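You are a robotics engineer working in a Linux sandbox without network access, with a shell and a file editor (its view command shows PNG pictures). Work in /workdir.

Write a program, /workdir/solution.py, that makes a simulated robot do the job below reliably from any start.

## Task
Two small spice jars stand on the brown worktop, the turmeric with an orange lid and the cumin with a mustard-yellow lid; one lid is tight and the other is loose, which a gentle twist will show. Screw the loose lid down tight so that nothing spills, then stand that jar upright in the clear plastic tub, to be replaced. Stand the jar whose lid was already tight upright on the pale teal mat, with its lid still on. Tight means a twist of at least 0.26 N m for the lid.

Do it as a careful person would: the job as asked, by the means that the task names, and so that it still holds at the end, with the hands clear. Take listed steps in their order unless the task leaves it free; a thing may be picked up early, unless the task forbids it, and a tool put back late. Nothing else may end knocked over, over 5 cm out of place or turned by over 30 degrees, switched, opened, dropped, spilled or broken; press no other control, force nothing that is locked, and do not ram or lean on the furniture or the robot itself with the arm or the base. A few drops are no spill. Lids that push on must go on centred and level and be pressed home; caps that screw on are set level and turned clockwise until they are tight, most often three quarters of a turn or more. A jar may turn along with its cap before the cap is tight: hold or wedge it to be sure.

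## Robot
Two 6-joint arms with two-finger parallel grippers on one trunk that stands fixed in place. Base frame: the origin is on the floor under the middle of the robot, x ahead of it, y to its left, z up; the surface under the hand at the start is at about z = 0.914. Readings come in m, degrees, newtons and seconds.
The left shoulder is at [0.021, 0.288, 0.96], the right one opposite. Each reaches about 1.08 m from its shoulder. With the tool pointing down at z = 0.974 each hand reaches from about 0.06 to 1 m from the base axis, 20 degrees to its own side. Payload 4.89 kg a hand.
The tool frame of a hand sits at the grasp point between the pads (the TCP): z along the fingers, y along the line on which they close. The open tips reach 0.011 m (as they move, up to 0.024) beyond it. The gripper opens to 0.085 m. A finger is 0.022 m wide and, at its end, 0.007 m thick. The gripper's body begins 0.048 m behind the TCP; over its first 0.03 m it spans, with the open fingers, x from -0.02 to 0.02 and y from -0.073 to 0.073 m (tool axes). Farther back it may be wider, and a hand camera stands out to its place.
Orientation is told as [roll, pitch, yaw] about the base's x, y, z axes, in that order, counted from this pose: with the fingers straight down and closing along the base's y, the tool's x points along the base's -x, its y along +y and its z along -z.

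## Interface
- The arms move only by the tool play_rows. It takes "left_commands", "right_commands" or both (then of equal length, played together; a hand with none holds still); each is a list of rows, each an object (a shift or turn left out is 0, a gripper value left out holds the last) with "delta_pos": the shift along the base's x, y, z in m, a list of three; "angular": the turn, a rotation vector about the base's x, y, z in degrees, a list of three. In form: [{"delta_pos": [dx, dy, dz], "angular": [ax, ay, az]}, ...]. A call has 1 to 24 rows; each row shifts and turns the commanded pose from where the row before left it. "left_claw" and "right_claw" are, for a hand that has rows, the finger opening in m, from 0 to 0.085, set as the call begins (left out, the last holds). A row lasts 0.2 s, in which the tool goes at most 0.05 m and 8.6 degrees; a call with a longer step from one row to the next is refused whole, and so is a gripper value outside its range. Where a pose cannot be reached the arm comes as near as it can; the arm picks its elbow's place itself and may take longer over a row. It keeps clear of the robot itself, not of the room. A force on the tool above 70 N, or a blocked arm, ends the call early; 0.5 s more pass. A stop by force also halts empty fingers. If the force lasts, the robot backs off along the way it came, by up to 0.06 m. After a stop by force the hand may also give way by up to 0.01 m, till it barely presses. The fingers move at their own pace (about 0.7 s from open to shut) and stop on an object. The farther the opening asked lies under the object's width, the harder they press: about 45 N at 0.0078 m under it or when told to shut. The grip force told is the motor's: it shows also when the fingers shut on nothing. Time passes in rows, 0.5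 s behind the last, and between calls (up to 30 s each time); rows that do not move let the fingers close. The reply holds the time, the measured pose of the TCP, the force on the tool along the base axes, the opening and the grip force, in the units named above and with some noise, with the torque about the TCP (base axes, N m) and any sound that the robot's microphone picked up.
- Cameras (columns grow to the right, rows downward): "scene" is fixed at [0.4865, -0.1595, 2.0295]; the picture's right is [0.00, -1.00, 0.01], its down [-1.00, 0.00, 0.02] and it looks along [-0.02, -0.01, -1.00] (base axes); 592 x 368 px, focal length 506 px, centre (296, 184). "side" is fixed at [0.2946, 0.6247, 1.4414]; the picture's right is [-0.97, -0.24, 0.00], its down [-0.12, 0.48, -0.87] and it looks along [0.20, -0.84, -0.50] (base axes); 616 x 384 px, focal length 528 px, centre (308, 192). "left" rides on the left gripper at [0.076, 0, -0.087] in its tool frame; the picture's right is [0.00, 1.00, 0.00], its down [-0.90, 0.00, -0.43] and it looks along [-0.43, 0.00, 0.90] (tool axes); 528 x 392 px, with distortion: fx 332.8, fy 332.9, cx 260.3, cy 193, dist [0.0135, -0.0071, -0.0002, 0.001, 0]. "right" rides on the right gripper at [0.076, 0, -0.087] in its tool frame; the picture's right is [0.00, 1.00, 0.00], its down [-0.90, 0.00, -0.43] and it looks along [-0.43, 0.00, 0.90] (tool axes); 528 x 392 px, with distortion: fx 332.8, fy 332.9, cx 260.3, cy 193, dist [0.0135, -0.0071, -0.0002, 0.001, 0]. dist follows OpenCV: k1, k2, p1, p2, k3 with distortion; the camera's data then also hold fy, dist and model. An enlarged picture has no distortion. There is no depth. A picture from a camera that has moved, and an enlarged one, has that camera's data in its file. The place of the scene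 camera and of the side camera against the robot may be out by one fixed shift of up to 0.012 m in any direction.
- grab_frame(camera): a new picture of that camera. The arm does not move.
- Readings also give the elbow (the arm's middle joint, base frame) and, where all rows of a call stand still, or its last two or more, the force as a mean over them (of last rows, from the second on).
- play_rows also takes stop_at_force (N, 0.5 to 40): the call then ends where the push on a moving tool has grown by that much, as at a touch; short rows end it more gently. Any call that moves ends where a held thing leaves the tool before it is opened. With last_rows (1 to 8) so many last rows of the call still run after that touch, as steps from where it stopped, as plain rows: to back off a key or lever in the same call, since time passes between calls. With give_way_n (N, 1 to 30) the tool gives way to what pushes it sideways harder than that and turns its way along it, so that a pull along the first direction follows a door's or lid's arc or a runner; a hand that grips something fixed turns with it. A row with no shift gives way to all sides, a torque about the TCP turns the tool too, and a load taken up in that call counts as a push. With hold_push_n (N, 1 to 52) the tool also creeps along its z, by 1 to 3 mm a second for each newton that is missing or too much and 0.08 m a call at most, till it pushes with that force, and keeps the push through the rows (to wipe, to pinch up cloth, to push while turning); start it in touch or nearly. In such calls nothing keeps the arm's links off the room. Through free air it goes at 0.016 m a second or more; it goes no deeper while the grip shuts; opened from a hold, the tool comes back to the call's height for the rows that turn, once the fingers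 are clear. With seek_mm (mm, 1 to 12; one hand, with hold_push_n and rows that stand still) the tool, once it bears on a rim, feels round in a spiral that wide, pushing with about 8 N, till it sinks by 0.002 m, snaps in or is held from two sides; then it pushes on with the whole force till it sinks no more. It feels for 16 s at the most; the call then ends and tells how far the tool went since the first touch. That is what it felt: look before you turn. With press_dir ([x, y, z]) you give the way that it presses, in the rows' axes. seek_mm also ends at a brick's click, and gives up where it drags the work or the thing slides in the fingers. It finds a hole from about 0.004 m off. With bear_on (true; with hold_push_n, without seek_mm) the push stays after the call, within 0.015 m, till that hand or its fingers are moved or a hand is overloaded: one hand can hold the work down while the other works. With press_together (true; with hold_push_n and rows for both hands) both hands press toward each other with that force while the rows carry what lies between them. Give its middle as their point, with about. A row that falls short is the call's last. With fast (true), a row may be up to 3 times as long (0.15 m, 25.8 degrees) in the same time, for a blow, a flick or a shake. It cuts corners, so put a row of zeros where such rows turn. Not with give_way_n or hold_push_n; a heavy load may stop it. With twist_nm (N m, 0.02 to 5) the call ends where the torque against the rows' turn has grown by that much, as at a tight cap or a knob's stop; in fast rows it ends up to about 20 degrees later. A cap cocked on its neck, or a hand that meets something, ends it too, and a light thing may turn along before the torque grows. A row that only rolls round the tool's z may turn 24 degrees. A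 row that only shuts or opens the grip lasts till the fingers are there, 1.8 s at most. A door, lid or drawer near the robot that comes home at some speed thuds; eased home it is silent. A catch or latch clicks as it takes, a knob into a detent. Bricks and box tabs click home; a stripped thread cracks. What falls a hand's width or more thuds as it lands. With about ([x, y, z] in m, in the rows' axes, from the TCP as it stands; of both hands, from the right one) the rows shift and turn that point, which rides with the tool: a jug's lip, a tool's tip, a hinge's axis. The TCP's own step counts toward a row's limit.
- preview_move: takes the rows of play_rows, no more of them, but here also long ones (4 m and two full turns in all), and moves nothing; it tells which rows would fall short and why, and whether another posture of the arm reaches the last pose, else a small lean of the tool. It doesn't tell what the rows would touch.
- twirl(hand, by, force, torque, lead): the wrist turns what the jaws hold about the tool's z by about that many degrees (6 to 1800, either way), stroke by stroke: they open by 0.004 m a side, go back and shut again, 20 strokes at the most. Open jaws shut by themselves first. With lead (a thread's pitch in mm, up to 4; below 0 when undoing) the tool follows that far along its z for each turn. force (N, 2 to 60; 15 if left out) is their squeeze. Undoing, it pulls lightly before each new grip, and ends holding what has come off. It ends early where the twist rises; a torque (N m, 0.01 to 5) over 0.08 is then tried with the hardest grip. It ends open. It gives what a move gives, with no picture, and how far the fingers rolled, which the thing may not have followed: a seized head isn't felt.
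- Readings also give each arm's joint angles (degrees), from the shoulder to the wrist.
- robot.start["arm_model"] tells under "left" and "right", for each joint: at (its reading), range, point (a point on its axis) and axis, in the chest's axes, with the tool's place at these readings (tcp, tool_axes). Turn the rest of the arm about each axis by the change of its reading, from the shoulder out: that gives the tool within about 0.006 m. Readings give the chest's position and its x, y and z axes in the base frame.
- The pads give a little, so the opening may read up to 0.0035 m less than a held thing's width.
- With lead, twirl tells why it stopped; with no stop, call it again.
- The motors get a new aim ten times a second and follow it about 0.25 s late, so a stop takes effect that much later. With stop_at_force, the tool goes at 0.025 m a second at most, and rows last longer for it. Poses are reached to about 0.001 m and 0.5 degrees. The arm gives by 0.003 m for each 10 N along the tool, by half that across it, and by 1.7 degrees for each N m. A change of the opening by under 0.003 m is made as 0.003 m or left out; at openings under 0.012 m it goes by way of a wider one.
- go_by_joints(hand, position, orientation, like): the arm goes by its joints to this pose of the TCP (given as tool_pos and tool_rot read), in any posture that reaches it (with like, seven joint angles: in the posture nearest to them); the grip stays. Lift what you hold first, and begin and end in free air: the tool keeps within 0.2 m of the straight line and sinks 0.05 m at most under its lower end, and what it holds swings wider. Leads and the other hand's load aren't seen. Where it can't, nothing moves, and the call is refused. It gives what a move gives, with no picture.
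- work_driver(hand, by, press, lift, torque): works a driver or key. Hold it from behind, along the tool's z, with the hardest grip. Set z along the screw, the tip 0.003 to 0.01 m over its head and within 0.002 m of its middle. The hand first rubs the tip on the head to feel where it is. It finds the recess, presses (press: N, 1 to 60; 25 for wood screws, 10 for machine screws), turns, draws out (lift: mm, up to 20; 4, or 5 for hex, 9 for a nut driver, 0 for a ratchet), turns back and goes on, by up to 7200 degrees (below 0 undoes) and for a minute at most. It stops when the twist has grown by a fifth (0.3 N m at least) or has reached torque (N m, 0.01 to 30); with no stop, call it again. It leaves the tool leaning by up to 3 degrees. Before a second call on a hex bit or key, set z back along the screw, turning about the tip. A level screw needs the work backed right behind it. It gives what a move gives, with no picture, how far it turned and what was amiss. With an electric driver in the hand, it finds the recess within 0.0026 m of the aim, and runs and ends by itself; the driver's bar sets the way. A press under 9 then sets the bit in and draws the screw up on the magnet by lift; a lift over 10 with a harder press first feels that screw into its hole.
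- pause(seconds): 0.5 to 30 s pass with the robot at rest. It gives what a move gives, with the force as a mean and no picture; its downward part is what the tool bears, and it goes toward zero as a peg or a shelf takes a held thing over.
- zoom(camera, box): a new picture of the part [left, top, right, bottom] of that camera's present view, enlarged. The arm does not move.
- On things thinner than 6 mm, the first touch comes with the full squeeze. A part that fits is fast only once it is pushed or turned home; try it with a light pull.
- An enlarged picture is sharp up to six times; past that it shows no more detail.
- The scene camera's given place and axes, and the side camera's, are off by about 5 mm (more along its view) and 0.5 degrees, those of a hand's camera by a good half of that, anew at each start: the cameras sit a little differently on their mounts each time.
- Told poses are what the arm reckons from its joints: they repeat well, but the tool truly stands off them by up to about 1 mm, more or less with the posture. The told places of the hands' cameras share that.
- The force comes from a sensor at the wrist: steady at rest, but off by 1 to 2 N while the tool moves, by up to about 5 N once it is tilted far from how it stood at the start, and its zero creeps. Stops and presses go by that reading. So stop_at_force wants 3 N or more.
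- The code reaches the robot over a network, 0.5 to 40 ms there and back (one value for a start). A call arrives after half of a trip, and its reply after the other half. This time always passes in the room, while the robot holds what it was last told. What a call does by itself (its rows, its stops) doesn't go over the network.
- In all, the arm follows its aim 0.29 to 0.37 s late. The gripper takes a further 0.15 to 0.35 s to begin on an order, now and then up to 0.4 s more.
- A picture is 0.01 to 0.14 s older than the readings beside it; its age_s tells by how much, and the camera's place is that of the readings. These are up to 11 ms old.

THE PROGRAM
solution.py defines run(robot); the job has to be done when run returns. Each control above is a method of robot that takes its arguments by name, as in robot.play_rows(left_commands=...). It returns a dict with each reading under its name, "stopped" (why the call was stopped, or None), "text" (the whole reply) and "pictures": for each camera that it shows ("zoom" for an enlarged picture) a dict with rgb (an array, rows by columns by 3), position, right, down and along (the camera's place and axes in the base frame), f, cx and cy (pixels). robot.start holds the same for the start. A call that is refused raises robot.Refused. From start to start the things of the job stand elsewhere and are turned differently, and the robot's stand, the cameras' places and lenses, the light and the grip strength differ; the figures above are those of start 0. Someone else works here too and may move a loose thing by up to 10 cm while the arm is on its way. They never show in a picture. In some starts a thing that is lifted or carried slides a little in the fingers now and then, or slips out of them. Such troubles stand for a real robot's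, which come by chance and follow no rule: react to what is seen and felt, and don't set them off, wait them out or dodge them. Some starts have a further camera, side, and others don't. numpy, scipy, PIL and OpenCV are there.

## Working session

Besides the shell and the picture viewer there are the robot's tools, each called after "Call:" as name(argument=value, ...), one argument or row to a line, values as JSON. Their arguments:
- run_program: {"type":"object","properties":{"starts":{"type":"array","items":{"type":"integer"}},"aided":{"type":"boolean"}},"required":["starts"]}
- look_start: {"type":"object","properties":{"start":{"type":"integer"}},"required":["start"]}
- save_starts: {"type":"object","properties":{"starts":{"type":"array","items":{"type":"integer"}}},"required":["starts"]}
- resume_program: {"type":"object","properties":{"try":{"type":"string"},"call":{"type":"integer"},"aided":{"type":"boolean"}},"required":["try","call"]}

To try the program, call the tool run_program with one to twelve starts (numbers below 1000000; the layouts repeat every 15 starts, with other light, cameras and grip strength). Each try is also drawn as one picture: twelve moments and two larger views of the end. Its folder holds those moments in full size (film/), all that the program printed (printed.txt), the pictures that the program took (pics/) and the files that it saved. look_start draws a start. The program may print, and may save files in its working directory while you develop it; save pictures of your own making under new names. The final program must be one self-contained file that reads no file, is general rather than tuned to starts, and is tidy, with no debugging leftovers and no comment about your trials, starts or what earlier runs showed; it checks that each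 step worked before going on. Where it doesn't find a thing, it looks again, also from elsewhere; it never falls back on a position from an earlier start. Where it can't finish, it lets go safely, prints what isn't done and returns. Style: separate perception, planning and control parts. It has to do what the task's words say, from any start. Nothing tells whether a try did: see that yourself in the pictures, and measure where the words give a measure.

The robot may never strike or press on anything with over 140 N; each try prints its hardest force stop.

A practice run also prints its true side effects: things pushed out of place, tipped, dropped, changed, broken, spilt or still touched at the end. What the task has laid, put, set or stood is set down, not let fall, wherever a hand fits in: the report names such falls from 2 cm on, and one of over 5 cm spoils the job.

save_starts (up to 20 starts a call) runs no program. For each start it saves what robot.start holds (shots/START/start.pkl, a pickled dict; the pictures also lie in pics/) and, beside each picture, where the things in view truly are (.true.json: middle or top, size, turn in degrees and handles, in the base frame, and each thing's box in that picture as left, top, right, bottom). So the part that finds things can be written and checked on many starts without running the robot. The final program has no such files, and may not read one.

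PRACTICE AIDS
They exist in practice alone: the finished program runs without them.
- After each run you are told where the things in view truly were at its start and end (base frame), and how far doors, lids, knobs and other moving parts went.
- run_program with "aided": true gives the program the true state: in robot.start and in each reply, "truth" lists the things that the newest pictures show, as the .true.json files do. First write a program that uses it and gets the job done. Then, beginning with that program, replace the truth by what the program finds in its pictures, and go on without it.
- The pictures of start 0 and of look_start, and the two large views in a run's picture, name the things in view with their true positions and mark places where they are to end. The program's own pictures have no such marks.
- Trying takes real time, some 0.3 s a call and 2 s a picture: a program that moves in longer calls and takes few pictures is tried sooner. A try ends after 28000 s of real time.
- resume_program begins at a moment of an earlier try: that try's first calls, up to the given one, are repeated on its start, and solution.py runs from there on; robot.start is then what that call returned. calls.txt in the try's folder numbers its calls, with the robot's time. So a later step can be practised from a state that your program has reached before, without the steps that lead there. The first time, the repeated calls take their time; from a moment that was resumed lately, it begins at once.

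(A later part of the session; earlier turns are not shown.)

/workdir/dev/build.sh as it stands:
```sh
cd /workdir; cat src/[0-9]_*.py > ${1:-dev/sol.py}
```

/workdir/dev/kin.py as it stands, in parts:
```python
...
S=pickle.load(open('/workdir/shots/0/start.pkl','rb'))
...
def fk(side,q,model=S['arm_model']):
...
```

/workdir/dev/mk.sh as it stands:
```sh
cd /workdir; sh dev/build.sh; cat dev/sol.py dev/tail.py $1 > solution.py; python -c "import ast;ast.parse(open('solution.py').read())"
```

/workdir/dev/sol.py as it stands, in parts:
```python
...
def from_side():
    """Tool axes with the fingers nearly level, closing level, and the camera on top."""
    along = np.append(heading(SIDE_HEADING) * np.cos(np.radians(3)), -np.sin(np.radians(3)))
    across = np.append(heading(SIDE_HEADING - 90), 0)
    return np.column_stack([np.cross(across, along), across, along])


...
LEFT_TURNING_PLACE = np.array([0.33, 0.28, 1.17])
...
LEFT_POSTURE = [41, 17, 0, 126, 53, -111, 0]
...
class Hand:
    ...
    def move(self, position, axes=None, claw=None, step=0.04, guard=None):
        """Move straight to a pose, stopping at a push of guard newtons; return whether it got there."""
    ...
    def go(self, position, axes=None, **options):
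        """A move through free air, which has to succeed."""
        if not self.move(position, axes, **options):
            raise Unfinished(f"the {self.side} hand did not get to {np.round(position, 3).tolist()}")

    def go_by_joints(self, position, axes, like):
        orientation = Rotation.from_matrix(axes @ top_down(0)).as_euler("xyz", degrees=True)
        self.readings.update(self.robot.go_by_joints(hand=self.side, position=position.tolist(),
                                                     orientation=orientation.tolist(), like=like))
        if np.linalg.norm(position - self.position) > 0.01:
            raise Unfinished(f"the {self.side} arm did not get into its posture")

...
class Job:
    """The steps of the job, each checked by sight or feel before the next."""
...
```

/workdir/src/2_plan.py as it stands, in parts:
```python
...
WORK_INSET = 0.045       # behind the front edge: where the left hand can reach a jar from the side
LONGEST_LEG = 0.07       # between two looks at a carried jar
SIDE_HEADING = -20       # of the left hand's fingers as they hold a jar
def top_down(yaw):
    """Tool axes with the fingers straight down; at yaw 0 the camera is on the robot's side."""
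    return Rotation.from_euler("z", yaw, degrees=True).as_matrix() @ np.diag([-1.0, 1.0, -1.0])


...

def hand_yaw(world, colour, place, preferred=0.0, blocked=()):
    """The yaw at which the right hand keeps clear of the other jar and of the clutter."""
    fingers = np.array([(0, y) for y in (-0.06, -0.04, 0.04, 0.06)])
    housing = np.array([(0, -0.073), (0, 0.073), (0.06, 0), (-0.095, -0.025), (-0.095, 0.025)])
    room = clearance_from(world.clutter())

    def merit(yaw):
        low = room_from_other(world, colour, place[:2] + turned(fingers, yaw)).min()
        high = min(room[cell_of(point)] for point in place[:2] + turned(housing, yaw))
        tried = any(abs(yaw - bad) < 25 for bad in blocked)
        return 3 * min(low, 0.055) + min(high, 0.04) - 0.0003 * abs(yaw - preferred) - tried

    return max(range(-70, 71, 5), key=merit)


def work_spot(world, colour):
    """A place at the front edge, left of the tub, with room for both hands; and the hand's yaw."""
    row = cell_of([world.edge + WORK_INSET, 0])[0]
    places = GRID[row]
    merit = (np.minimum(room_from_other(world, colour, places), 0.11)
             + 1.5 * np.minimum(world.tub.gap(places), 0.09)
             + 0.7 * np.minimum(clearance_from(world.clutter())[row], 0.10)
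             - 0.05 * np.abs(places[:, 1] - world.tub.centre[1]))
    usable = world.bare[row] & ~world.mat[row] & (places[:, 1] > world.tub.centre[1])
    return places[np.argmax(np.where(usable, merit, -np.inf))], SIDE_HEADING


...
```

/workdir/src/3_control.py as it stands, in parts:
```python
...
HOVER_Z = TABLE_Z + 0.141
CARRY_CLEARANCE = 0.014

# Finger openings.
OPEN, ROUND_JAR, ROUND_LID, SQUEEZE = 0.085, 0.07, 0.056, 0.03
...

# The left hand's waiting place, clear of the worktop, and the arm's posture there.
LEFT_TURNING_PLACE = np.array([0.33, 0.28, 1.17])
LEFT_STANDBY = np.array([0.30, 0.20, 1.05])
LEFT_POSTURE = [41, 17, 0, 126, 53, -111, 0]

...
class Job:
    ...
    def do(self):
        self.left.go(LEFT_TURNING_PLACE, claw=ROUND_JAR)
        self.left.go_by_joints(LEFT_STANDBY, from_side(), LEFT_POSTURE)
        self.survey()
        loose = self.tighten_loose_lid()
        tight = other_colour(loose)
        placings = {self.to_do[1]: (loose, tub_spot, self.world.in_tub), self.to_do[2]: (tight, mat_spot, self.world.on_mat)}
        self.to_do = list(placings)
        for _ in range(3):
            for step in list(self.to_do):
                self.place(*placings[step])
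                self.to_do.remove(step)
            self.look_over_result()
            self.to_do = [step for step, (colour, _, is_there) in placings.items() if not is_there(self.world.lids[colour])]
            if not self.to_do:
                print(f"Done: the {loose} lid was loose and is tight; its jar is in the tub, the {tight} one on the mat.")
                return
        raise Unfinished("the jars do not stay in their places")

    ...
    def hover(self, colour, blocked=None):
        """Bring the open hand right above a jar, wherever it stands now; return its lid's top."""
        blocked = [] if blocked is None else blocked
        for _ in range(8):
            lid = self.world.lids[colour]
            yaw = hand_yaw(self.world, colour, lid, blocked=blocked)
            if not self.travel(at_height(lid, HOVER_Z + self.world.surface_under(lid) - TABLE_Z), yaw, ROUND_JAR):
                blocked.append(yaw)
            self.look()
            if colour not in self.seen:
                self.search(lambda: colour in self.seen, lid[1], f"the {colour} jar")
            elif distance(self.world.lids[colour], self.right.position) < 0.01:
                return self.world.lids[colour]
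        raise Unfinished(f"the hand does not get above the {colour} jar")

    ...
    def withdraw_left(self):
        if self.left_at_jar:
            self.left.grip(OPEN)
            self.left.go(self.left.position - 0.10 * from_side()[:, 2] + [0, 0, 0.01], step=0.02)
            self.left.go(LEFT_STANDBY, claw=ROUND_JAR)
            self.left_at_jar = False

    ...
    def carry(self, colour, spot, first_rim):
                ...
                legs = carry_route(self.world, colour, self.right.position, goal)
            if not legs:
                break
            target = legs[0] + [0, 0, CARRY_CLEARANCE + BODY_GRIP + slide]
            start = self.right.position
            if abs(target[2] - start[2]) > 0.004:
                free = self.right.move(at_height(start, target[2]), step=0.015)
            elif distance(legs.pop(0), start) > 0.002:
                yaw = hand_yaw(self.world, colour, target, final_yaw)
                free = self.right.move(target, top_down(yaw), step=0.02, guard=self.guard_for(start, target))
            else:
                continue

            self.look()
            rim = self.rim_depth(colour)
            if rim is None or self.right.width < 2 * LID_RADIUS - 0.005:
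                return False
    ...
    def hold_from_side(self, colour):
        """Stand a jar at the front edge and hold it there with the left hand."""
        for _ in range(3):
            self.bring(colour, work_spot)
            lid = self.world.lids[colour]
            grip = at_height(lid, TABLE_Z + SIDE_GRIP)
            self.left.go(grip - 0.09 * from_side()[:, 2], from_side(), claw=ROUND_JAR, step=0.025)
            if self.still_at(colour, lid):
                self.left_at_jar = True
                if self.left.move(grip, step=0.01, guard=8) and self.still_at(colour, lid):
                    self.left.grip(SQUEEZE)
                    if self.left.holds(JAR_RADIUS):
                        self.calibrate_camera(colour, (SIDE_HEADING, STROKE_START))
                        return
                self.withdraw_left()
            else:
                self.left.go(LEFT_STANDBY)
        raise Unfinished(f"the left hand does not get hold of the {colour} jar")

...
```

View /workdir/dev/m1.png

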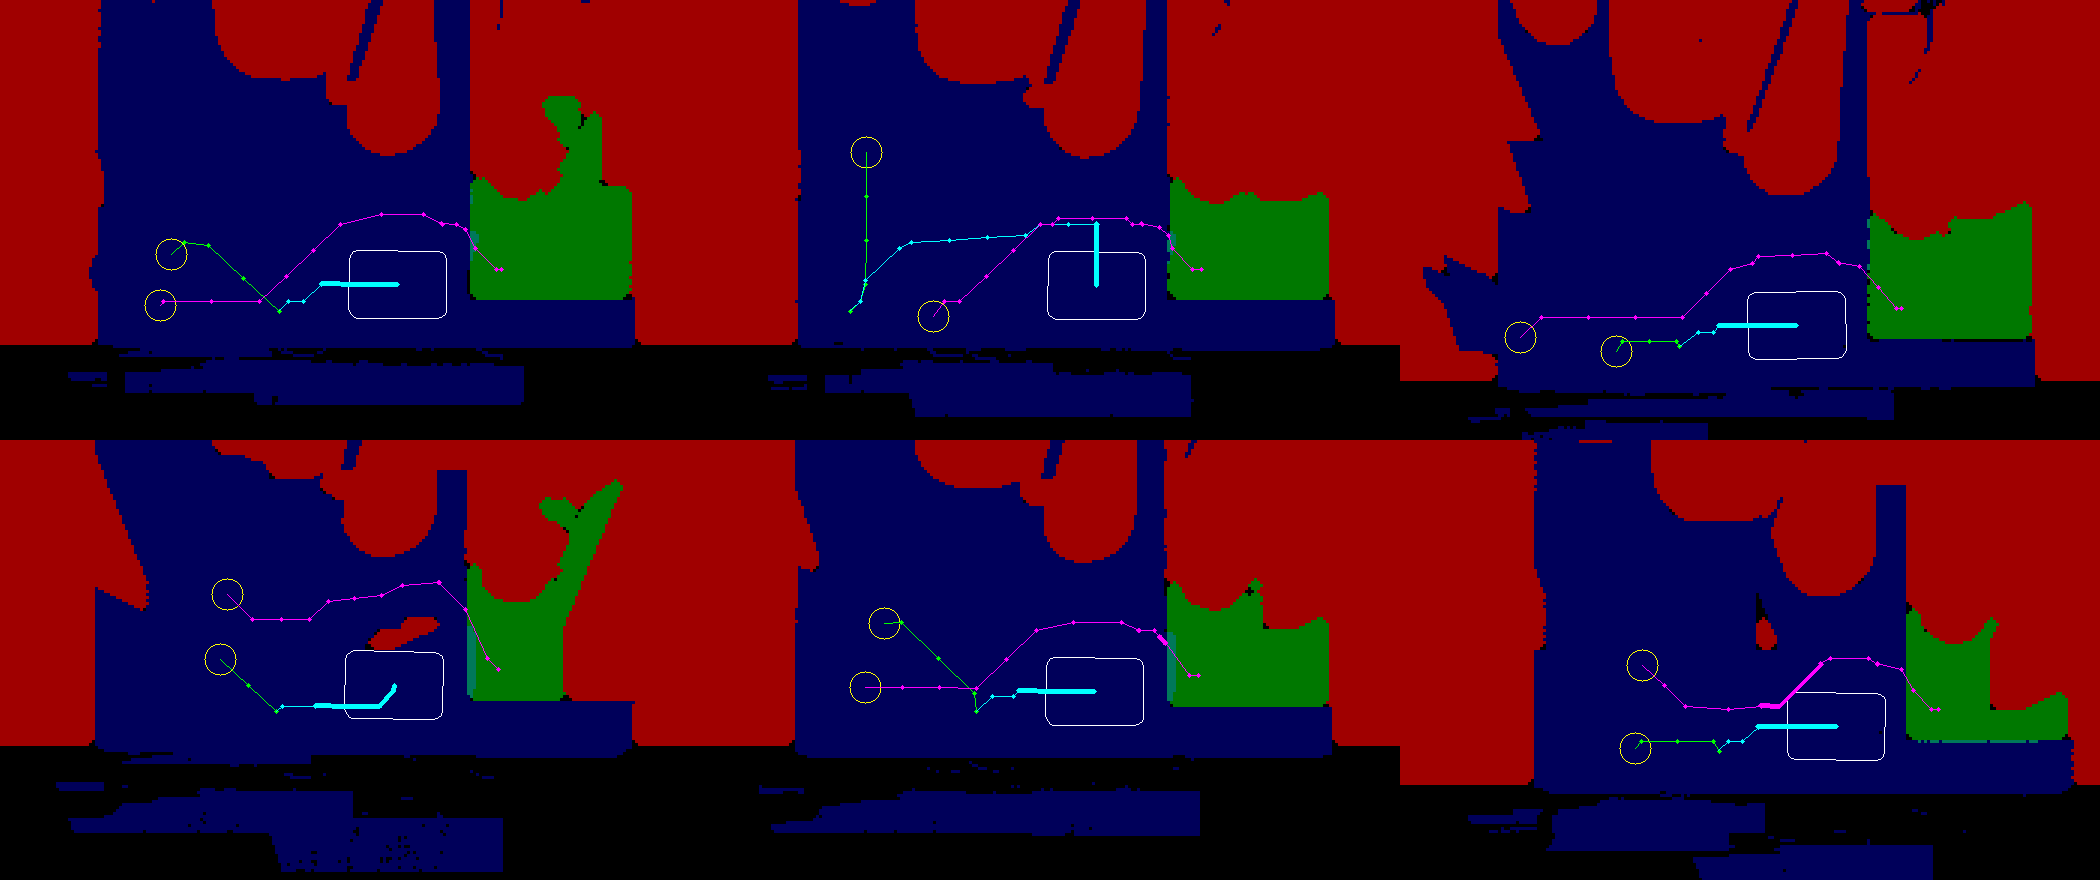

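```bash
cd /workdir; python - <<'E'
s=open('src/2_plan.py').read()
s=s.replace('''def hand_yaw(world, colour, place, preferred=0.0, blocked=()):''','''def hand_yaw(world, colour, place, opening, preferred=0.0, blocked=()):''')
s=s.replace('''    fingers = np.array([(0, y) for y in (-0.06, -0.04, 0.04, 0.06)])
''','''    fingers = np.array([(0, side * (opening / 2 + out)) for side in (-1, 1) for out in (0.005, 0.022)])
''')
s=s.replace("3 * min(low, 0.055) + min(high, 0.04) - 0.0003 *","3 * min(low, 0.045) + min(high, 0.03) - 0.0003 *")
open('src/2_plan.py','w').write(s)
s=open('src/3_control.py').read()
s=s.replace("hand_yaw(self.world, colour, lid, blocked=blocked)","hand_yaw(self.world, colour, lid, ROUND_JAR, blocked=blocked)").replace("hand_yaw(self.world, colour, target, final_yaw)","hand_yaw(self.world, colour, target, self.right.width, final_yaw)")
open('src/3_control.py','w').write(s)
E
sh dev/mk.sh
```

```text
(no output)
```

Call:
run_program(
  starts=[1,2],
  aided=true,
)

```text
start 1: the program ran to its end; ended at 2 s after 2 calls; force stops 0; side effects: none; picture: runs/006_start1/film.png
truly, at the start (base frame, m): spice jar middle [0.58, 0.05, 0.964], turned 15.0 degrees; notions tub top [0.54, -0.25, 0.918], turned -94.0 degrees; spice jar middle [0.512, 0.063, 0.964], turned -64.0 degrees; drying mat middle [0.73, -0.455, 0.917], turned -90.0 degrees; lid middle [0.512, 0.063, 1.008], turned -64.0 degrees; pitcher lid middle [0.771, -0.247, 1.171], turned -62.0 degrees; lid middle [0.58, 0.05, 1.011], turned 15.0 degrees; glass jar middle [0.7, -0.412, 1.012], turned -90.0 degrees; notions tub middle [0.54, -0.25, 0.939], turned -90.0 degrees; water pitcher middle [0.762, -0.231, 1.039], turned -62.0 degrees; mixing bowl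 middle [0.855, -0.472, 1.074], turned -90.0 degrees
truly, at the end (base frame, m): spice jar middle [0.58, 0.05, 0.964], turned 15.0 degrees; notions tub top [0.54, -0.25, 0.918], turned -94.0 degrees; spice jar middle [0.512, 0.063, 0.964], turned -64.0 degrees; drying mat middle [0.73, -0.455, 0.917], turned -90.0 degrees; pitcher lid middle [0.771, -0.247, 1.171], turned -62.0 degrees; lid middle [0.512, 0.063, 1.008], turned -64.0 degrees; glass jar middle [0.7, -0.412, 1.012], turned -90.0 degrees; notions tub middle [0.54, -0.25, 0.939], turned -90.0 degrees; water pitcher middle [0.762, -0.231, 1.039], turned -62.0 degrees; lid middle [0.58, 0.05, 1.011], turned 15.0 degrees; mixing bowl middle [0.855, -0.472, 1.074], turned -90.0 degrees
Stopped: it found no way there; nothing moved. Not done: tighten the loose lid; stand that jar in the tub; stand the other jar on the mat.
calls 1 pics 0 t 1.9 cpu 1

start 2: the program ran to its end; ended at 2 s after 2 calls; force stops 0; side effects: none; picture: runs/006_start2/film.png
truly, at the start (base frame, m): spice jar middle [0.716, 0.055, 0.964], turned 124.0 degrees; notions tub top [0.54, -0.25, 0.918], turned -94.0 degrees; spice jar middle [0.497, -0.038, 0.964], turned 145.0 degrees; drying mat middle [0.73, -0.455, 0.917], turned -90.0 degrees; lid middle [0.497, -0.038, 1.008], turned 145.0 degrees; pitcher lid middle [0.771, -0.247, 1.171], turned -62.0 degrees; notions tub middle [0.54, -0.25, 0.939], turned -90.0 degrees; glass jar middle [0.7, -0.412, 1.012], turned -90.0 degrees; water pitcher middle [0.762, -0.231, 1.039], turned -62.0 degrees; microwave start button middle [0.672, 0.19, 1.444], slid to -0.0 (shut 0.0, open 0.002); lid middle [0.716, 0.055, 1.011], turned 124.0 degrees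; microwave stop button middle [0.672, 0.234, 1.444], slid to -0.0 (shut 0.0, open 0.002)
truly, at the end (base frame, m): spice jar middle [0.716, 0.055, 0.964], turned 124.0 degrees; notions tub top [0.54, -0.25, 0.918], turned -94.0 degrees; spice jar middle [0.497, -0.038, 0.964], turned 145.0 degrees; drying mat middle [0.73, -0.455, 0.917], turned -90.0 degrees; pitcher lid middle [0.771, -0.247, 1.171], turned -62.0 degrees; notions tub middle [0.54, -0.25, 0.939], turned -90.0 degrees; lid middle [0.497, -0.038, 1.008], turned 145.0 degrees; glass jar middle [0.7, -0.412, 1.012], turned -90.0 degrees; water pitcher middle [0.762, -0.231, 1.039], turned -62.0 degrees; microwave stop button middle [0.672, 0.234, 1.444], slid to -0.0 (shut 0.0, open 0.002); microwave start button middle [0.672, 0.19, 1.444], slid to -0.0 (shut 0.0, open 0.002)
truly, parts that move: microwave start button slides from 0 (shut) to 2 (open) mm: -0 at the start, -0 to -0 on the way, -0 at the end; microwave stop button slides from 0 (shut) to 2 (open) mm: -0 at the start, -0 to -0 on the way, -0 at the end
Stopped: it found no way there; nothing moved. Not done: tighten the loose lid; stand that jar in the tub; stand the other jar on the mat.
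calls 1 pics 0 t 2.3 cpu 1
```

```bash
cd /workdir; cat > dev/x1.py <<'E'

def run(robot):
    j=Job(robot); L=j.left
    L.go(LEFT_TURNING_PLACE,claw=.07)
    for p in ([.32,.20,1.05],[.32,.14,1.05]):
        try: L.go_by_joints(np.array(p),from_side(),LEFT_POSTURE); print('ok',p,L.readings['left_joint angles']); break
        except robot.Refused as e: print(p,e)
    for p in ([.32,.2,1.05],[.30,.2,1.05],[.32,.25,1.05],[.30,.25,1.05],[.30,.25,1.1],[.28,.14,1.05]):
        print(p,L.move(np.array(p)),L.position,L.readings['left_joint angles'])
    print(robot.start['arm_model']['left'].keys() if isinstance(robot.start['arm_model']['left'],dict) else '')
    print([x['range'] for x in robot.start['arm_model']['left']['joints']])
E
cat dev/sol.py dev/x1.py > solution.py; sed -n 1,12p dev/kin.py
```

```text
import pickle, numpy as np
from scipy.spatial.transform import Rotation as R
from scipy.optimize import least_squares
S=pickle.load(open('/workdir/shots/0/start.pkl','rb'))
CH=np.array([0,0,0.96])
def fk(side,q,model=S['arm_model']):
    m=model[side]; Rm=np.eye(3); t=np.zeros(3); pts=[]; axs=[]
    for at,p,a,qi in zip(m['at'],m['point'],m['axis'],q):
        p=np.array(p); a=np.array(a,float)
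        pts.append(Rm@p+t+CH); axs.append(Rm@a)
        if np.linalg.norm(a)<.5: continue
        r=R.from_rotvec(a/np.linalg.norm(a)*np.radians(qi-at)).as_matrix()
```

Call:
run_program(
  starts=[9],
  aided=true,
)

```text
start 9: the program crashed; ended at 12 s after 9 calls; force stops 0; side effects: none; picture: runs/007_start9/film.png
truly, at the start (base frame, m): spice jar middle [0.64, 0.001, 0.964], turned 79.0 degrees; notions tub top [0.49, -0.25, 0.918], turned -94.0 degrees; spice jar middle [0.516, 0.001, 0.964], turned 170.0 degrees; drying mat middle [0.68, -0.455, 0.917], turned -90.0 degrees; pitcher lid middle [0.721, -0.247, 1.171], turned -62.0 degrees; glass jar middle [0.65, -0.412, 1.012], turned -90.0 degrees; water pitcher middle [0.712, -0.231, 1.039], turned -62.0 degrees; kettle lid middle [0.574, 0.691, 1.054], turned 110.0 degrees; notions tub middle [0.49, -0.25, 0.939], turned -90.0 degrees; stove kettle middle [0.58, 0.675, 1.029], turned 110.0 degrees; mixing bowl middle [0.805, -0.472, 1.074], turned -90.0 degrees; cooking pot middle [0.805, -0.472, 0.99], turned -90.0 degrees; lid middle [0.516, 0.001, 1.008], turned 170.0 degrees; lid middle [0.64, 0.001, 1.011], turned 79.0 degrees; coffee jug middle [0.821, -0.1, 1.02], turned 180.0 degrees; coffee machine lid middle [0.888, -0.099, 1.22], turned to -0.0 degrees (shut 0.0, open 100.0)
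truly, at the end (base frame, m): spice jar middle [0.64, 0.001, 0.964], turned 79.0 degrees; notions tub top [0.49, -0.25, 0.918], turned -94.0 degrees; spice jar middle [0.516, 0.001, 0.964], turned 170.0 degrees; drying mat middle [0.68, -0.455, 0.917], turned -90.0 degrees; pitcher lid middle [0.721, -0.247, 1.171], turned -62.0 degrees; glass jar middle [0.65, -0.412, 1.012], turned -90.0 degrees; water pitcher middle [0.712, -0.231, 1.039], turned -62.0 degrees; lid middle [0.516, 0.001, 1.008], turned 170.0 degrees; notions tub middle [0.49, -0.25, 0.939], turned -90.0 degrees; mixing bowl middle [0.805, -0.472, 1.074], turned -90.0 degrees; cooking pot middle [0.805, -0.472, 0.99], turned -90.0 degrees; lid middle [0.64, 0.001, 1.011], turned 79.0 degrees; tea towel middle [0.329, 0.363, 0.726], its own corners [[0.316, 0.467, 0.6], [0.321, 0.27, 0.592], [0.346, 0.264, 0.635], [0.345, 0.459, 0.631]], 9% lying open; coffee jug middle [0.821, -0.1, 1.02], turned 180.0 degrees; coffee machine lid middle [0.888, -0.099, 1.22], turned to -0.0 degrees (shut 0.0, open 100.0); corner cupboard drawer middle [0.621, -0.403, 0.766], slid to 0.0 (shut 0.0, open 0.38)
truly, parts that move: coffee machine lid turns from 0 (shut) to 100 (open) degrees: -0 at the start, -0 to -0 on the way, -0 at the end; corner cupboard drawer slides from 0 (shut) to 380 (open) mm: 0 at the start, 0 to 0 on the way, 0 at the end
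[0.32, 0.2, 1.05] it found no way there; nothing moved
ok [0.32, 0.14, 1.05] [38.6, -27.6, 0.0, 143.8, 22.8, -108.6, 1.1]
[0.32, 0.2, 1.05] False [0.3201 0.1755 1.0499] [24.5, -39.2, 0.0, 148.1, 15.8, -94.6, 0.2]
[0.3, 0.2, 1.05] False [0.32   0.1757 1.0501] [24.3, -39.3, 0.0, 148.1, 15.7, -94.4, 0.2]
[0.32, 0.25, 1.05] False [0.32   0.1757 1.0501] [24.3, -39.3, 0.0, 148.1, 15.7, -94.4, 0.2]
[0.3, 0.25, 1.05] False [0.32   0.1757 1.0501] [24.3, -39.3, 0.0, 148.1, 15.7, -94.4, 0.2]
[0.3, 0.25, 1.1] False [0.32   0.1757 1.0501] [24.3, -39.3, 0.0, 148.1, 15.7, -94.4, 0.2]
[0.28, 0.14, 1.05] True [0.2796 0.1402 1.0498] [49.4, -28.3, 0.0, 144.3, 22.5, -119.5, 1.6]
dict_keys(['at', 'range', 'point', 'axis', 'slides', 'tcp', 'tool_axes'])
Traceback (most recent call last):
  File "solution.py", line 1013, in run
    print([x['range'] for x in robot.start['arm_model']['left']['joints']])
                               ~~~~~~~~~~~~~~~~~~~~~~~~~~~~~~~~^^^^^^^^^^
KeyError: 'joints'
```

```bash
cd /workdir; sed -n 12,40p dev/kin.py; cat > dev/t5.py <<'E'
import sys; sys.path.insert(0,'dev')
from kin import *
import sol
np.set_printoptions(precision=0,suppress=True)
print(S['arm_model']['left']['range'])
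M=sol.from_side()
q0=np.array([38.6, -27.6, 0.0, 143.8, 22.8, -108.6, 1.1])
def solve(p,q):
    def f(x):
        qq=np.insert(x,2,0); o=fk('left',qq); return np.r_[o[0]-p,.1*R.from_matrix(o[1]@M.T).as_rotvec()]
    r=least_squares(f,np.delete(q,2)); return np.insert(r.x,2,0),r.cost
for x in (.457,.507,.557):
    for y in (-.2,-.15,-.09,0,.07,.1,.12):
        g=np.array([x,y,.947]); pre=g-.1*M[:,2]; q=q0; Q=[]
        for p in list(np.linspace([.28,.13,1.05],pre,8))+[g]:
            q,c=solve(p,q); Q.append(q)
        print(x,y,np.min(Q,0),np.max(Q,0),c<1e-8)
E
python dev/t5.py
```

```text
        r=R.from_rotvec(a/np.linalg.norm(a)*np.radians(qi-at)).as_matrix()
        t=Rm@(p-r@p)+t; Rm=Rm@r
    return Rm@np.array(m['tcp'])+t+CH, Rm@np.array(m['tool_axes']).T, np.array(pts), np.array(axs)
def ik(side,p,Rt,q0):
    idx=[0,1,3,4,5,6]; rg=np.array(S['arm_model'][side]['range'])[idx]
    def f(x):
        q=np.zeros(7); q[idx]=x
        P,M,_,_=fk(side,q)
        return np.r_[P-p,0.2*R.from_matrix(M@Rt.T).as_rotvec()]
    r=least_squares(f,np.clip(np.array(q0,float)[idx],rg[:,0]+.1,rg[:,1]-.1),bounds=(rg[:,0],rg[:,1]))
    q=np.zeros(7); q[idx]=r.x
    return q,np.linalg.norm(r.fun)
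def side_R(psi,tilt=0):
    psi,tilt=np.radians([psi,tilt])
    z=np.array([np.cos(psi)*np.cos(tilt),np.sin(psi)*np.cos(tilt),-np.sin(tilt)])
    y=np.array([np.sin(psi),-np.cos(psi),0]); x=np.cross(y,z)
    return np.c_[x,y,z]
def down_R(yaw):
    return R.from_euler('z',yaw,degrees=True).as_matrix()@np.diag([-1,1,-1.])
if __name__=='__main__':
    np.set_printoptions(precision=3,suppress=True,linewidth=150)
    print(side_R(0))
    rng=np.random.default_rng(0)
    for psi in (0,-20,-40,-60):
      for p in ([0.47,0.0,0.955],):
        sols=[]
        for k in range(40):
            q,e=ik('left',np.array(p),side_R(psi),rng.uniform(-170,170,7))
            if e<1e-4 and not any(np.abs(q-s).max()<1 for s in sols): sols.append(q)
[[-170.0, 170.0], [-95.0, 112.0], [0.0, 0.0], [2.0, 164.0], [-66.0, 273.0], [-170.0, 170.0], [-175.0, 175.0]]
0.457 -0.2 [  52.  -26.    0.   93.   24. -136.    2.] [  66.   36.    0.  143.   40. -122.    3.] True
0.457 -0.15 [  52.  -26.    0.  102.   24. -133.    2.] [  64.   31.    0.  143.   42. -122.    3.] True
0.457 -0.09 [  51.  -26.    0.  112.   24. -129.    2.] [  59.   25.    0.  143.   46. -121.    2.] True
0.457 0 [  42.  -26.    0.  126.   24. -122.    1.] [  52.   16.    0.  143.   50. -112.    2.] True
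0.457 0.07 [  33.  -26.    0.  136.   24. -122.    1.] [  52.    9.    0.  147.   52. -103.    2.] True
0.457 0.1 [  27.  -26.    0.  140.   24. -122.    0.] [ 52.   6.   0. 151.  53. -97.   2.] True
0.457 0.12 [  23.  -26.    0.  142.   24. -122.    0.] [ 52.   4.   0. 154.  53. -93.   2.] True
0.507 -0.2 [  52.  -26.    0.   90.   24. -131.    2.] [  61.   38.    0.  143.   40. -122.    3.] True
0.507 -0.15 [  51.  -26.    0.   99.   24. -128.    2.] [  58.   33.    0.  143.   42. -121.    2.] True
0.507 -0.09 [  47.  -26.    0.  109.   24. -123.    1.] [  53.   27.    0.  143.   46. -117.    2.] True
0.507 0 [  37.  -26.    0.  122.   24. -122.    1.] [  52.   19.    0.  143.   50. -107.    2.] True
0.507 0.07 [  28.  -26.    0.  131.   24. -122.    0.] [ 52.  12.   0. 145.  52. -98.   2.] True
0.507 0.1 [  23.  -26.    0.  135.   24. -122.    0.] [ 52.  10.   0. 148.  52. -93.   2.] True
0.507 0.12 [  18.  -26.    0.  137.   24. -122.   -0.] [ 52.   8.   0. 151.  52. -88.   2.] True
0.557 -0.2 [  50.  -26.    0.   85.   24. -126.    2.] [  56.   40.    0.  143.   40. -120.    2.] True
0.557 -0.15 [  47.  -26.    0.   94.   24. -123.    2.] [  53.   35.    0.  143.   42. -117.    2.] True
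0.557 -0.09 [  42.  -26.    0.  104.   24. -122.    1.] [  52.   29.    0.  143.   45. -112.    2.] True
0.557 0 [  33.  -26.    0.  117.   24. -122.    1.] [  52.   22.    0.  143.   49. -103.    2.] True
0.557 0.07 [  24.  -26.    0.  126.   24. -122.    0.] [ 52.  16.   0. 145.  51. -94.   2.] True
0.557 0.1 [  19.  -26.    0.  129.   24. -122.   -0.] [ 52.  14.   0. 146.  52. -89.   2.] True
0.557 0.12 [  14.  -26.    0.  131.   24. -122.   -0.] [ 52.  13.   0. 148.  52. -84.   2.] True
```

```bash
cd /workdir; python - <<'E'
s=open('src/3_control.py').read()
s=s.replace('''# The left hand's waiting place, clear of the worktop, and the arm's posture there.
LEFT_TURNING_PLACE = np.array([0.33, 0.28, 1.17])
LEFT_STANDBY = np.array([0.30, 0.20, 1.05])
''','''# Where the left hand turns from pointing down to pointing ahead, in which posture, and where it waits.
LEFT_BEFORE_TURN = np.array([0.33, 0.28, 1.17])
LEFT_AFTER_TURN = np.array([0.32, 0.14, 1.05])
LEFT_STANDBY = np.array([0.28, 0.13, 1.05])
''')
s=s.replace('''        self.left.go(LEFT_TURNING_PLACE, claw=ROUND_JAR)
        self.left.go_by_joints(LEFT_STANDBY, from_side(), LEFT_POSTURE)
''','''        self.left.go(LEFT_BEFORE_TURN, top_down(0), claw=ROUND_JAR)
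        self.left.go_by_joints(LEFT_AFTER_TURN, from_side(), LEFT_POSTURE)
        self.left.go(LEFT_STANDBY, from_side())
''')
s=s.replace("self.left.go(self.left.position - 0.10 * from_side()[:, 2] + [0, 0, 0.01], step=0.02)","self.left.go(self.left.position - SIDE_STANDOFF * from_side()[:, 2], step=0.02)")
s=s.replace("grip - 0.09 * from_side()","grip - SIDE_STANDOFF * from_side()")
s=s.replace("CARRY_CLEARANCE = 0.014\n","CARRY_CLEARANCE = 0.014\nSIDE_STANDOFF = 0.08\n")
open('src/3_control.py','w').write(s)
s=open('src/2_plan.py').read()
s=s.replace("LONGEST_LEG =","WORK_LEFTMOST = 0.072    # further left, the left arm would have to fold up too tightly\nLONGEST_LEG =")
s=s.replace("& (places[:, 1] > world.tub.centre[1])","& (places[:, 1] > world.tub.centre[1]) & (places[:, 1] < WORK_LEFTMOST)")
open('src/2_plan.py','w').write(s)
E
sh dev/mk.sh
```

```text
(no output)
```

Call:
run_program(
  starts=[1,2],
  aided=true,
)

```text
start 1: the program ran to its end; ended at 81 s after 71 calls; force stops 0; side effects: spice/cap on the floor; picture: runs/008_start1/film.png
truly, at the start (base frame, m): spice jar middle [0.58, 0.05, 0.964], turned 15.0 degrees; notions tub top [0.54, -0.25, 0.918], turned -94.0 degrees; spice jar middle [0.512, 0.063, 0.964], turned -64.0 degrees; drying mat middle [0.73, -0.455, 0.917], turned -90.0 degrees; lid middle [0.512, 0.063, 1.008], turned -64.0 degrees; pitcher lid middle [0.771, -0.247, 1.171], turned -62.0 degrees; lid middle [0.58, 0.05, 1.011], turned 15.0 degrees; glass jar middle [0.7, -0.412, 1.012], turned -90.0 degrees; notions tub middle [0.54, -0.25, 0.939], turned -90.0 degrees; water pitcher middle [0.762, -0.231, 1.039], turned -62.0 degrees; mixing bowl middle [0.855, -0.472, 1.074], turned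 -90.0 degrees
truly, at the end (base frame, m): spice jar middle [0.511, -0.1, 0.964], turned -5.0 degrees; notions tub top [0.54, -0.25, 0.918], turned -94.0 degrees; spice jar middle [0.512, 0.063, 0.964], turned -64.0 degrees; drying mat middle [0.73, -0.455, 0.917], turned -90.0 degrees; notions tub middle [0.54, -0.25, 0.939], turned -90.0 degrees; water pitcher middle [0.762, -0.231, 1.039], turned -62.0 degrees; pitcher lid middle [0.771, -0.247, 1.171], turned -62.0 degrees; lid middle [0.512, 0.063, 1.008], turned -64.0 degrees; glass jar middle [0.7, -0.412, 1.012], turned -90.0 degrees; coffee machine switch middle [0.815, -0.158, 0.932], turned to -7.0 degrees (shut -7.0, open 7.0); coffee jug middle [0.871, -0.1, 1.02], turned 180.0 degrees; mixing bowl middle [0.855, -0.472, 1.074], turned -90.0 degrees; coffee machine lid middle [0.938, -0.1, 1.22], turned to -0.0 degrees (shut 0.0, open 100.0); pan cupboard drawer middle [0.669, -0.056, 0.764], slid to 0.0 (shut 0.0, open 0.38); cooking pot middle [0.855, -0.472, 0.99], turned -90.0 degrees; corner cupboard drawer middle [0.671, -0.403, 0.766], slid to 0.0 (shut 0.0, open 0.38)
truly, parts that move: coffee machine switch turns from -7 (shut) to 7 (open) degrees: -7 at the start, -7 to -7 on the way, -7 at the end; corner cupboard drawer slides from 0 (shut) to 380 (open) mm: 0 at the start, 0 to 0 on the way, 0 at the end; coffee machine lid turns from 0 (shut) to 100 (open) degrees: -0 at the start, -0 to -0 on the way, -0 at the end; pan cupboard drawer slides from 0 (shut) to 380 (open) mm: 0 at the start, 0 to 0 on the way, 0 at the end
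Stopped: the orange jar is not to be found. Not done: tighten the loose lid; stand that jar in the tub; stand the other jar on the mat.
calls 71 pics 29 t 80.6 cpu 4

start 2: the program ran to its end; ended at 196 s after 160 calls; force stops 0; side effects: none; picture: runs/008_start2/film.png
truly, at the start (base frame, m): spice jar middle [0.716, 0.055, 0.964], turned 124.0 degrees; notions tub top [0.54, -0.25, 0.918], turned -94.0 degrees; spice jar middle [0.497, -0.038, 0.964], turned 145.0 degrees; drying mat middle [0.73, -0.455, 0.917], turned -90.0 degrees; lid middle [0.497, -0.038, 1.008], turned 145.0 degrees; pitcher lid middle [0.771, -0.247, 1.171], turned -62.0 degrees; notions tub middle [0.54, -0.25, 0.939], turned -90.0 degrees; glass jar middle [0.7, -0.412, 1.012], turned -90.0 degrees; water pitcher middle [0.762, -0.231, 1.039], turned -62.0 degrees; microwave start button middle [0.672, 0.19, 1.444], slid to -0.0 (shut 0.0, open 0.002); lid middle [0.716, 0.055, 1.011], turned 124.0 degrees; microwave stop button middle [0.672, 0.234, 1.444], slid to -0.0 (shut 0.0, open 0.002)
truly, at the end (base frame, m): spice jar middle [0.539, -0.252, 0.968], turned 104.0 degrees; notions tub top [0.54, -0.25, 0.918], turned -94.0 degrees; spice jar middle [0.561, -0.39, 0.97], turned 138.0 degrees; drying mat middle [0.73, -0.455, 0.917], turned -90.0 degrees; lid middle [0.561, -0.39, 1.014], turned 138.0 degrees; lid middle [0.539, -0.252, 1.013], turned -171.0 degrees; pitcher lid middle [0.771, -0.247, 1.171], turned -62.0 degrees; glass jar middle [0.7, -0.412, 1.012], turned -90.0 degrees; notions tub middle [0.54, -0.25, 0.939], turned -90.0 degrees; water pitcher middle [0.762, -0.231, 1.039], turned -62.0 degrees; mixing bowl middle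 [0.855, -0.472, 1.074], turned -90.0 degrees; cooking pot middle [0.855, -0.472, 0.99], turned -90.0 degrees; coffee machine switch middle [0.815, -0.158, 0.932], turned to -7.0 degrees (shut -7.0, open 7.0); tea towel middle [0.379, 0.363, 0.726], its own corners [[0.366, 0.467, 0.6], [0.371, 0.27, 0.592], [0.396, 0.264, 0.635], [0.395, 0.459, 0.631]], 9% lying open; coffee jug middle [0.871, -0.1, 1.02], turned 180.0 degrees; corner cupboard drawer middle [0.671, -0.403, 0.766], slid to 0.0 (shut 0.0, open 0.38)
truly, parts that move: microwave start button slides from 0 (shut) to 2 (open) mm: -0 at the start, -0 to -0 on the way, -0 at the end; microwave stop button slides from 0 (shut) to 2 (open) mm: -0 at the start, -0 to -0 on the way, -0 at the end; coffee machine switch turns from -7 (shut) to 7 (open) degrees: -7 at the start, -7 to -7 on the way, -7 at the end; corner cupboard drawer slides from 0 (shut) to 380 (open) mm: 0 at the start, 0 to 0 on the way, 0 at the end; coffee machine lid turns from 0 (shut) to 100 (open) degrees: -0 at the start, -0 to -0 on the way, -0 at the end; pan cupboard drawer slides from 0 (shut) to 380 (open) mm: 0 at the start, 0 to 0 on the way, 0 at the end; front right burner knob turns from 0 (shut) to -180 (open) degrees: 0 at the start, 0 to 0 on the way, 0 at the end
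Done: the orange lid was loose and is tight; its jar is in the tub, the yellow one on the mat.
calls 160 pics 58 t 195.7 cpu 7
```

```bash
cd /workdir; cut -c1-215 runs/008_start1/log.txt | sed -n 1,78p
```

```text
1 2.0 _run_module_as_main/_run_code l [0.3296, 0.2798, 1.1699] y0 w0.0705 g0 F[0.3, -0.4, 0.1] T0.01   J[0.58, 0.05, 0.964] t0 J[0.512, 0.063, 0.964] t0
2 6.7 _run_module_as_main/_run_code/go_by_joints l [0.3197, 0.1396, 1.0499] y160 w0.0705 g0 F[-2.7, -0.2, 2.4] T0.23   J[0.58, 0.05, 0.964] t0 J[0.512, 0.063, 0.964] t0
3 8.0 _run_module_as_main/_run_code l [0.2805, 0.1306, 1.0499] y159 w0.0705 g0 F[-2.6, -0.5, 2.1] T0.22   J[0.58, 0.05, 0.964] t0 J[0.512, 0.063, 0.964] t0
4 9.5 _run_module_as_main/_run_code/survey r [0.4198, -0.2698, 1.2238] y0 w0.0852 g0 F[-0.6, -0.1, 0.3] T0.01   J[0.58, 0.05, 0.964] t0 J[0.512, 0.063, 0.964] t0
5 pic _run_module_as_main/_run_code/survey/look J[0.58, 0.05, 0.964] t0 J[0.512, 0.063, 0.964] t0
   > seen ['tub'] {} tub [0.543, -0.255, -0.229]
6 11.9 survey/find_tub_and_mat/search/travel r [0.5528, -0.3201, 1.1843] y0 w0.0852 g0 F[-0.5, -0.4, 0.3] T0.01   J[0.58, 0.05, 0.964] t0 J[0.512, 0.063, 0.964] t0
7 pic find_tub_and_mat/search/look/look J[0.58, 0.05, 0.964] t0 J[0.512, 0.063, 0.964] t0
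   > seen ['tub'] {} tub [0.542, -0.253, -0.27]
8 14.8 _run_code/survey/search/travel r [0.5514, 0.0006, 1.1846] y0 w0.0852 g0 F[0.1, -0.5, 0.3] T0.01   J[0.58, 0.05, 0.964] t0 J[0.512, 0.063, 0.964] t0
9 pic survey/search/look/look J[0.58, 0.05, 0.964] t0 J[0.512, 0.063, 0.964] t0
   > seen ['orange', 'yellow'] {'o': [0.5838, 0.0482, 1.0149], 'y': [0.5138, 0.0618, 1.0116]} tub [0.542, -0.253, -0.27]
10 16.9 _run_code/tighten_loose_lid/hover/travel r [0.5142, 0.0611, 1.055] y40 w0.0705 g0 F[-0.7, 0.1, 0.5] T0.02   J[0.58, 0.05, 0.964] t0 J[0.512, 0.063, 0.964] t0
11 pic tighten_loose_lid/hover/look/look J[0.58, 0.05, 0.964] t0 J[0.512, 0.063, 0.964] t0
   > seen ['orange', 'yellow'] {'o': [0.5838, 0.0482, 1.0149], 'y': [0.5142, 0.0608, 1.0174]} tub [0.542, -0.253, -0.27]
12 20.0 tighten_loose_lid/g/calibrate_camera/turn_to r [0.5142, 0.0613, 1.0555] y-35 w0.0705 g0 F[-0.5, -0.1, 0.7] T0.00   J[0.58, 0.05, 0.964] t0 J[0.512, 0.063, 0.964] t0
13 pic tighten_loose_lid/g/calibrate_camera/look J[0.58, 0.05, 0.964] t0 J[0.512, 0.063, 0.964] t0
14 22.8 tighten_loose_lid/g/calibrate_camera/turn_to r [0.5141, 0.0613, 1.0555] y35 w0.0705 g0 F[-0.1, 0.1, -0.1] T0.00   J[0.58, 0.05, 0.964] t0 J[0.512, 0.063, 0.964] t0
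15 pic tighten_loose_lid/g/calibrate_camera/look J[0.58, 0.05, 0.964] t0 J[0.512, 0.063, 0.964] t0
   > eye [-0.5 -2.   0. ]
16 23.9 _run_code/tighten_loose_lid/hover/travel r [0.514, 0.0606, 1.0543] y40 w0.0705 g0 F[-0.3, -0.2, 0.2] T0.01   J[0.58, 0.05, 0.964] t0 J[0.512, 0.063, 0.964] t0
17 pic tighten_loose_lid/hover/look/look J[0.58, 0.05, 0.964] t0 J[0.512, 0.063, 0.964] t0
   > seen ['yellow'] {'o': [0.5838, 0.0482, 1.0149], 'y': [0.5125, 0.0618, 1.0174]} tub [0.542, -0.253, -0.27]
18 26.0 _run_code/tighten_loose_lid/hover/travel r [0.584, 0.0476, 1.0548] y0 w0.0705 g0 F[-0.5, -0.2, 0.3] T0.00   J[0.58, 0.05, 0.964] t0 J[0.512, 0.063, 0.964] t0
19 pic tighten_loose_lid/hover/look/look J[0.58, 0.05, 0.964] t0 J[0.512, 0.063, 0.964] t0
   > seen ['orange', 'yellow'] {'o': [0.5804, 0.0488, 1.0208], 'y': [0.5125, 0.0618, 1.0174]} tub [0.542, -0.253, -0.27]
20 27.3 bring/pick/hover/travel r [0.5804, 0.0491, 1.0554] y0 w0.0705 g0 F[0.1, -0.1, 0.2] T0.01   J[0.58, 0.05, 0.964] t0 J[0.512, 0.063, 0.964] t0
21 pic pick/hover/look/look J[0.58, 0.05, 0.964] t0 J[0.512, 0.063, 0.964] t0
   > seen ['orange', 'yellow'] {'o': [0.5802, 0.0489, 1.0209], 'y': [0.5125, 0.0618, 1.0174]} tub [0.542, -0.253, -0.27]
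22 31.1 tighten_loose_lid/hold_from_side/bring/pick r [0.5805, 0.0495, 0.985] y0 w0.0699 g0 F[-0.6, 0.4, 1.1] T0.02   J[0.58, 0.05, 0.964] t0 J[0.512, 0.063, 0.964] t0
23 pic hold_from_side/bring/pick/look J[0.58, 0.05, 0.964] t0 J[0.512, 0.063, 0.964] t0
   > rim -18.5
24 32.6 hold_from_side/bring/pick/grip r [0.5805, 0.0495, 0.9849] y0 w0.0423 g44 F[-0.8, 0.1, 1.1] T0.02   J[0.58, 0.05, 0.964] t0 J[0.512, 0.063, 0.964] t0
25 33.8 tighten_loose_lid/hold_from_side/bring/carry r [0.5805, 0.0495, 0.9989] y0 w0.0423 g44 F[-0.7, -0.2, -1.2] T-0.01   J[0.58, 0.049, 0.978] t0 J[0.512, 0.063, 0.964] t0
26 pic bring/carry/look/look J[0.58, 0.049, 0.978] t0 J[0.512, 0.063, 0.964] t0
   > seen ['yellow'] {'o': [0.5802, 0.0489, 1.0209], 'y': [0.5125, 0.0618, 1.0174]} tub [0.542, -0.253, -0.27]
   > rim -18.5
27 35.4 tighten_loose_lid/hold_from_side/bring/carry r [0.5977, 0.0339, 0.9993] y-20 w0.0423 g44 F[-0.8, 0.0, -1.3] T0.01   J[0.597, 0.034, 0.978] t0 J[0.512, 0.063, 0.964] t0
28 pic bring/carry/look/look J[0.597, 0.034, 0.978] t0 J[0.512, 0.063, 0.964] t0
   > seen [] {'o': [0.5802, 0.0489, 1.0209], 'y': [0.5125, 0.0618, 1.0174]} tub [0.542, -0.253, -0.27]
   > rim -19.0
29 36.8 tighten_loose_lid/hold_from_side/bring/carry r [0.5981, 0.0057, 0.9979] y-20 w0.0423 g43 F[-0.2, -0.1, -1.4] T0.01   J[0.597, 0.006, 0.977] t0 J[0.512, 0.063, 0.964] t0
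30 pic bring/carry/look/look J[0.597, 0.006, 0.977] t0 J[0.512, 0.063, 0.964] t0
   > seen [] {'o': [0.5802, 0.0489, 1.0209], 'y': [0.5125, 0.0618, 1.0174]} tub [0.542, -0.253, -0.27]
   > rim -19.0
31 38.6 tighten_loose_lid/hold_from_side/bring/carry r [0.5526, -0.0457, 0.9984] y-20 w0.0420 g44 F[-0.5, -0.2, -0.6] T0.00   J[0.552, -0.045, 0.978] t0 J[0.512, 0.063, 0.964] t0
32 pic bring/carry/look/look J[0.552, -0.045, 0.978] t0 J[0.512, 0.063, 0.964] t0
   > seen [] {'o': [0.5802, 0.0489, 1.0209], 'y': [0.5125, 0.0618, 1.0174]} tub [0.542, -0.253, -0.27]
   > rim -18.5
33 40.3 tighten_loose_lid/hold_from_side/bring/carry r [0.5051, -0.0976, 1.0002] y-20 w0.0420 g44 F[0.1, 0.2, 2.9] T0.01   J[0.511, -0.1, 0.964] t0 J[0.512, 0.063, 0.964] t0
34 pic bring/carry/look/look J[0.511, -0.1, 0.964] t0 J[0.512, 0.063, 0.964] t0
   > seen [] {'o': [0.5802, 0.0489, 1.0209], 'y': [0.5125, 0.0618, 1.0174]} tub [0.542, -0.253, -0.27]
   > rim -19.0
35 41.4 hold_from_side/bring/carry/lower r [0.5052, -0.0975, 1.0002] y-20 w0.0420 g44 F[0.3, -0.2, 0.8] T0.02 STOP stopped in row 3 (right hand): the force on the tool changed by as much as was asked; the commanded 
36 42.4 hold_from_side/bring/carry/lower r [0.5051, -0.0975, 1.0002] y-20 w0.0420 g44 F[0.2, -0.3, 1.3] T0.02 STOP stopped in row 2 (right hand): the force on the tool changed by as much as was asked; the commanded 
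37 43.5 tighten_loose_lid/hold_from_side/bring/carry r [0.5051, -0.0975, 1.0002] y-20 w0.0420 g44 F[0.2, -0.4, 0.5] T0.00   J[0.511, -0.1, 0.964] t0 J[0.512, 0.063, 0.964] t0
38 44.6 tighten_loose_lid/hold_from_side/bring/carry r [0.5051, -0.0975, 1.0002] y-20 w0.0420 g44 F[0.2, -0.5, 0.3] T0.01   J[0.511, -0.1, 0.964] t0 J[0.512, 0.063, 0.964] t0
39 45.6 hold_from_side/bring/carry/lower r [0.5051, -0.0975, 1.0002] y-20 w0.0420 g43 F[0.0, -0.9, 1.3] T0.00 STOP stopped in row 2 (right hand): the force on the tool changed by as much as was asked; the commanded 
40 46.6 hold_from_side/bring/carry/lower r [0.5051, -0.0975, 1.0002] y-20 w0.0420 g43 F[0.2, -0.7, 1.0] T0.01 STOP stopped in row 2 (right hand): the force on the tool changed by as much as was asked; the commanded 
41 48.1 tighten_loose_lid/hold_from_side/bring/grip r [0.5051, -0.0975, 1.0002] y-20 w0.0699 g0 F[-0.3, -0.6, 0.0] T0.01  ['heard: thud'] J[0.511, -0.1, 0.964] t0 J[0.512, 0.063, 0.964] t0
42 49.6 pick/hover/travel/rise r [0.5049, -0.0982, 1.0589] y-20 w0.0699 g0 F[-0.6, -0.1, -0.1] T-0.01   J[0.511, -0.1, 0.964] t0 J[0.512, 0.063, 0.964] t0
43 51.1 bring/pick/hover/travel r [0.5061, -0.0975, 1.0549] y0 w0.0699 g0 F[-0.6, 0.1, 0.7] T0.00   J[0.511, -0.1, 0.964] t0 J[0.512, 0.063, 0.964] t0
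44 pic pick/hover/look/look J[0.511, -0.1, 0.964] t0 J[0.512, 0.063, 0.964] t0
   > seen [] {'o': [0.5051, -0.0975, 1.0185], 'y': [0.5125, 0.0618, 1.0174]} tub [0.542, -0.253, -0.27]
45 52.8 pick/hover/search/travel r [0.5514, -0.0976, 1.1841] y0 w0.0852 g0 F[-0.3, -0.6, -0.4] T-0.01   J[0.511, -0.1, 0.964] t0 J[0.512, 0.063, 0.964] t0
46 pic hover/search/look/look J[0.511, -0.1, 0.964] t0 J[0.512, 0.063, 0.964] t0
   > seen ['tub', 'yellow'] {'o': [0.5051, -0.0975, 1.0185], 'y': [0.5125, 0.0618, 1.0174]} tub [0.54, -0.253, -0.292]
47 54.3 pick/hover/search/travel r [0.5522, -0.0298, 1.1843] y0 w0.0852 g0 F[-0.6, -0.9, 0.3] T0.02   J[0.511, -0.1, 0.964] t0 J[0.512, 0.063, 0.964] t0
48 pic hover/search/look/look J[0.511, -0.1, 0.964] t0 J[0.512, 0.063, 0.964] t0
   > seen ['tub', 'yellow'] {'o': [0.5051, -0.0975, 1.0185], 'y': [0.5125, 0.0618, 1.0174]} tub [0.54, -0.254, 0.052]
49 56.3 pick/hover/search/travel r [0.5522, -0.22, 1.1834] y0 w0.0852 g0 F[0.1, -0.2, 0.6] T-0.01   J[0.511, -0.1, 0.964] t0 J[0.512, 0.063, 0.964] t0
50 pic hover/search/look/look J[0.511, -0.1, 0.964] t0 J[0.512, 0.063, 0.964] t0
   > seen ['tub'] {'o': [0.5051, -0.0975, 1.0185], 'y': [0.5125, 0.0618, 1.0174]} tub [0.54, -0.252, -0.373]
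51 58.9 pick/hover/search/travel r [0.5518, 0.0704, 1.1836] y-0 w0.0852 g0 F[-0.5, 0.0, 0.4] T0.02   J[0.511, -0.1, 0.964] t0 J[0.512, 0.063, 0.964] t0
52 pic hover/search/look/look J[0.511, -0.1, 0.964] t0 J[0.512, 0.063, 0.964] t0
   > seen ['yellow'] {'o': [0.5051, -0.0975, 1.0185], 'y': [0.5125, 0.0618, 1.0174]} tub [0.54, -0.252, -0.373]
53 61.9 pick/hover/search/travel r [0.5523, -0.3194, 1.1847] y0 w0.0852 g0 F[-0.7, 0.5, 0.8] T0.01   J[0.511, -0.1, 0.964] t0 J[0.512, 0.063, 0.964] t0
54 pic hover/search/look/look J[0.511, -0.1, 0.964] t0 J[0.512, 0.063, 0.964] t0
```

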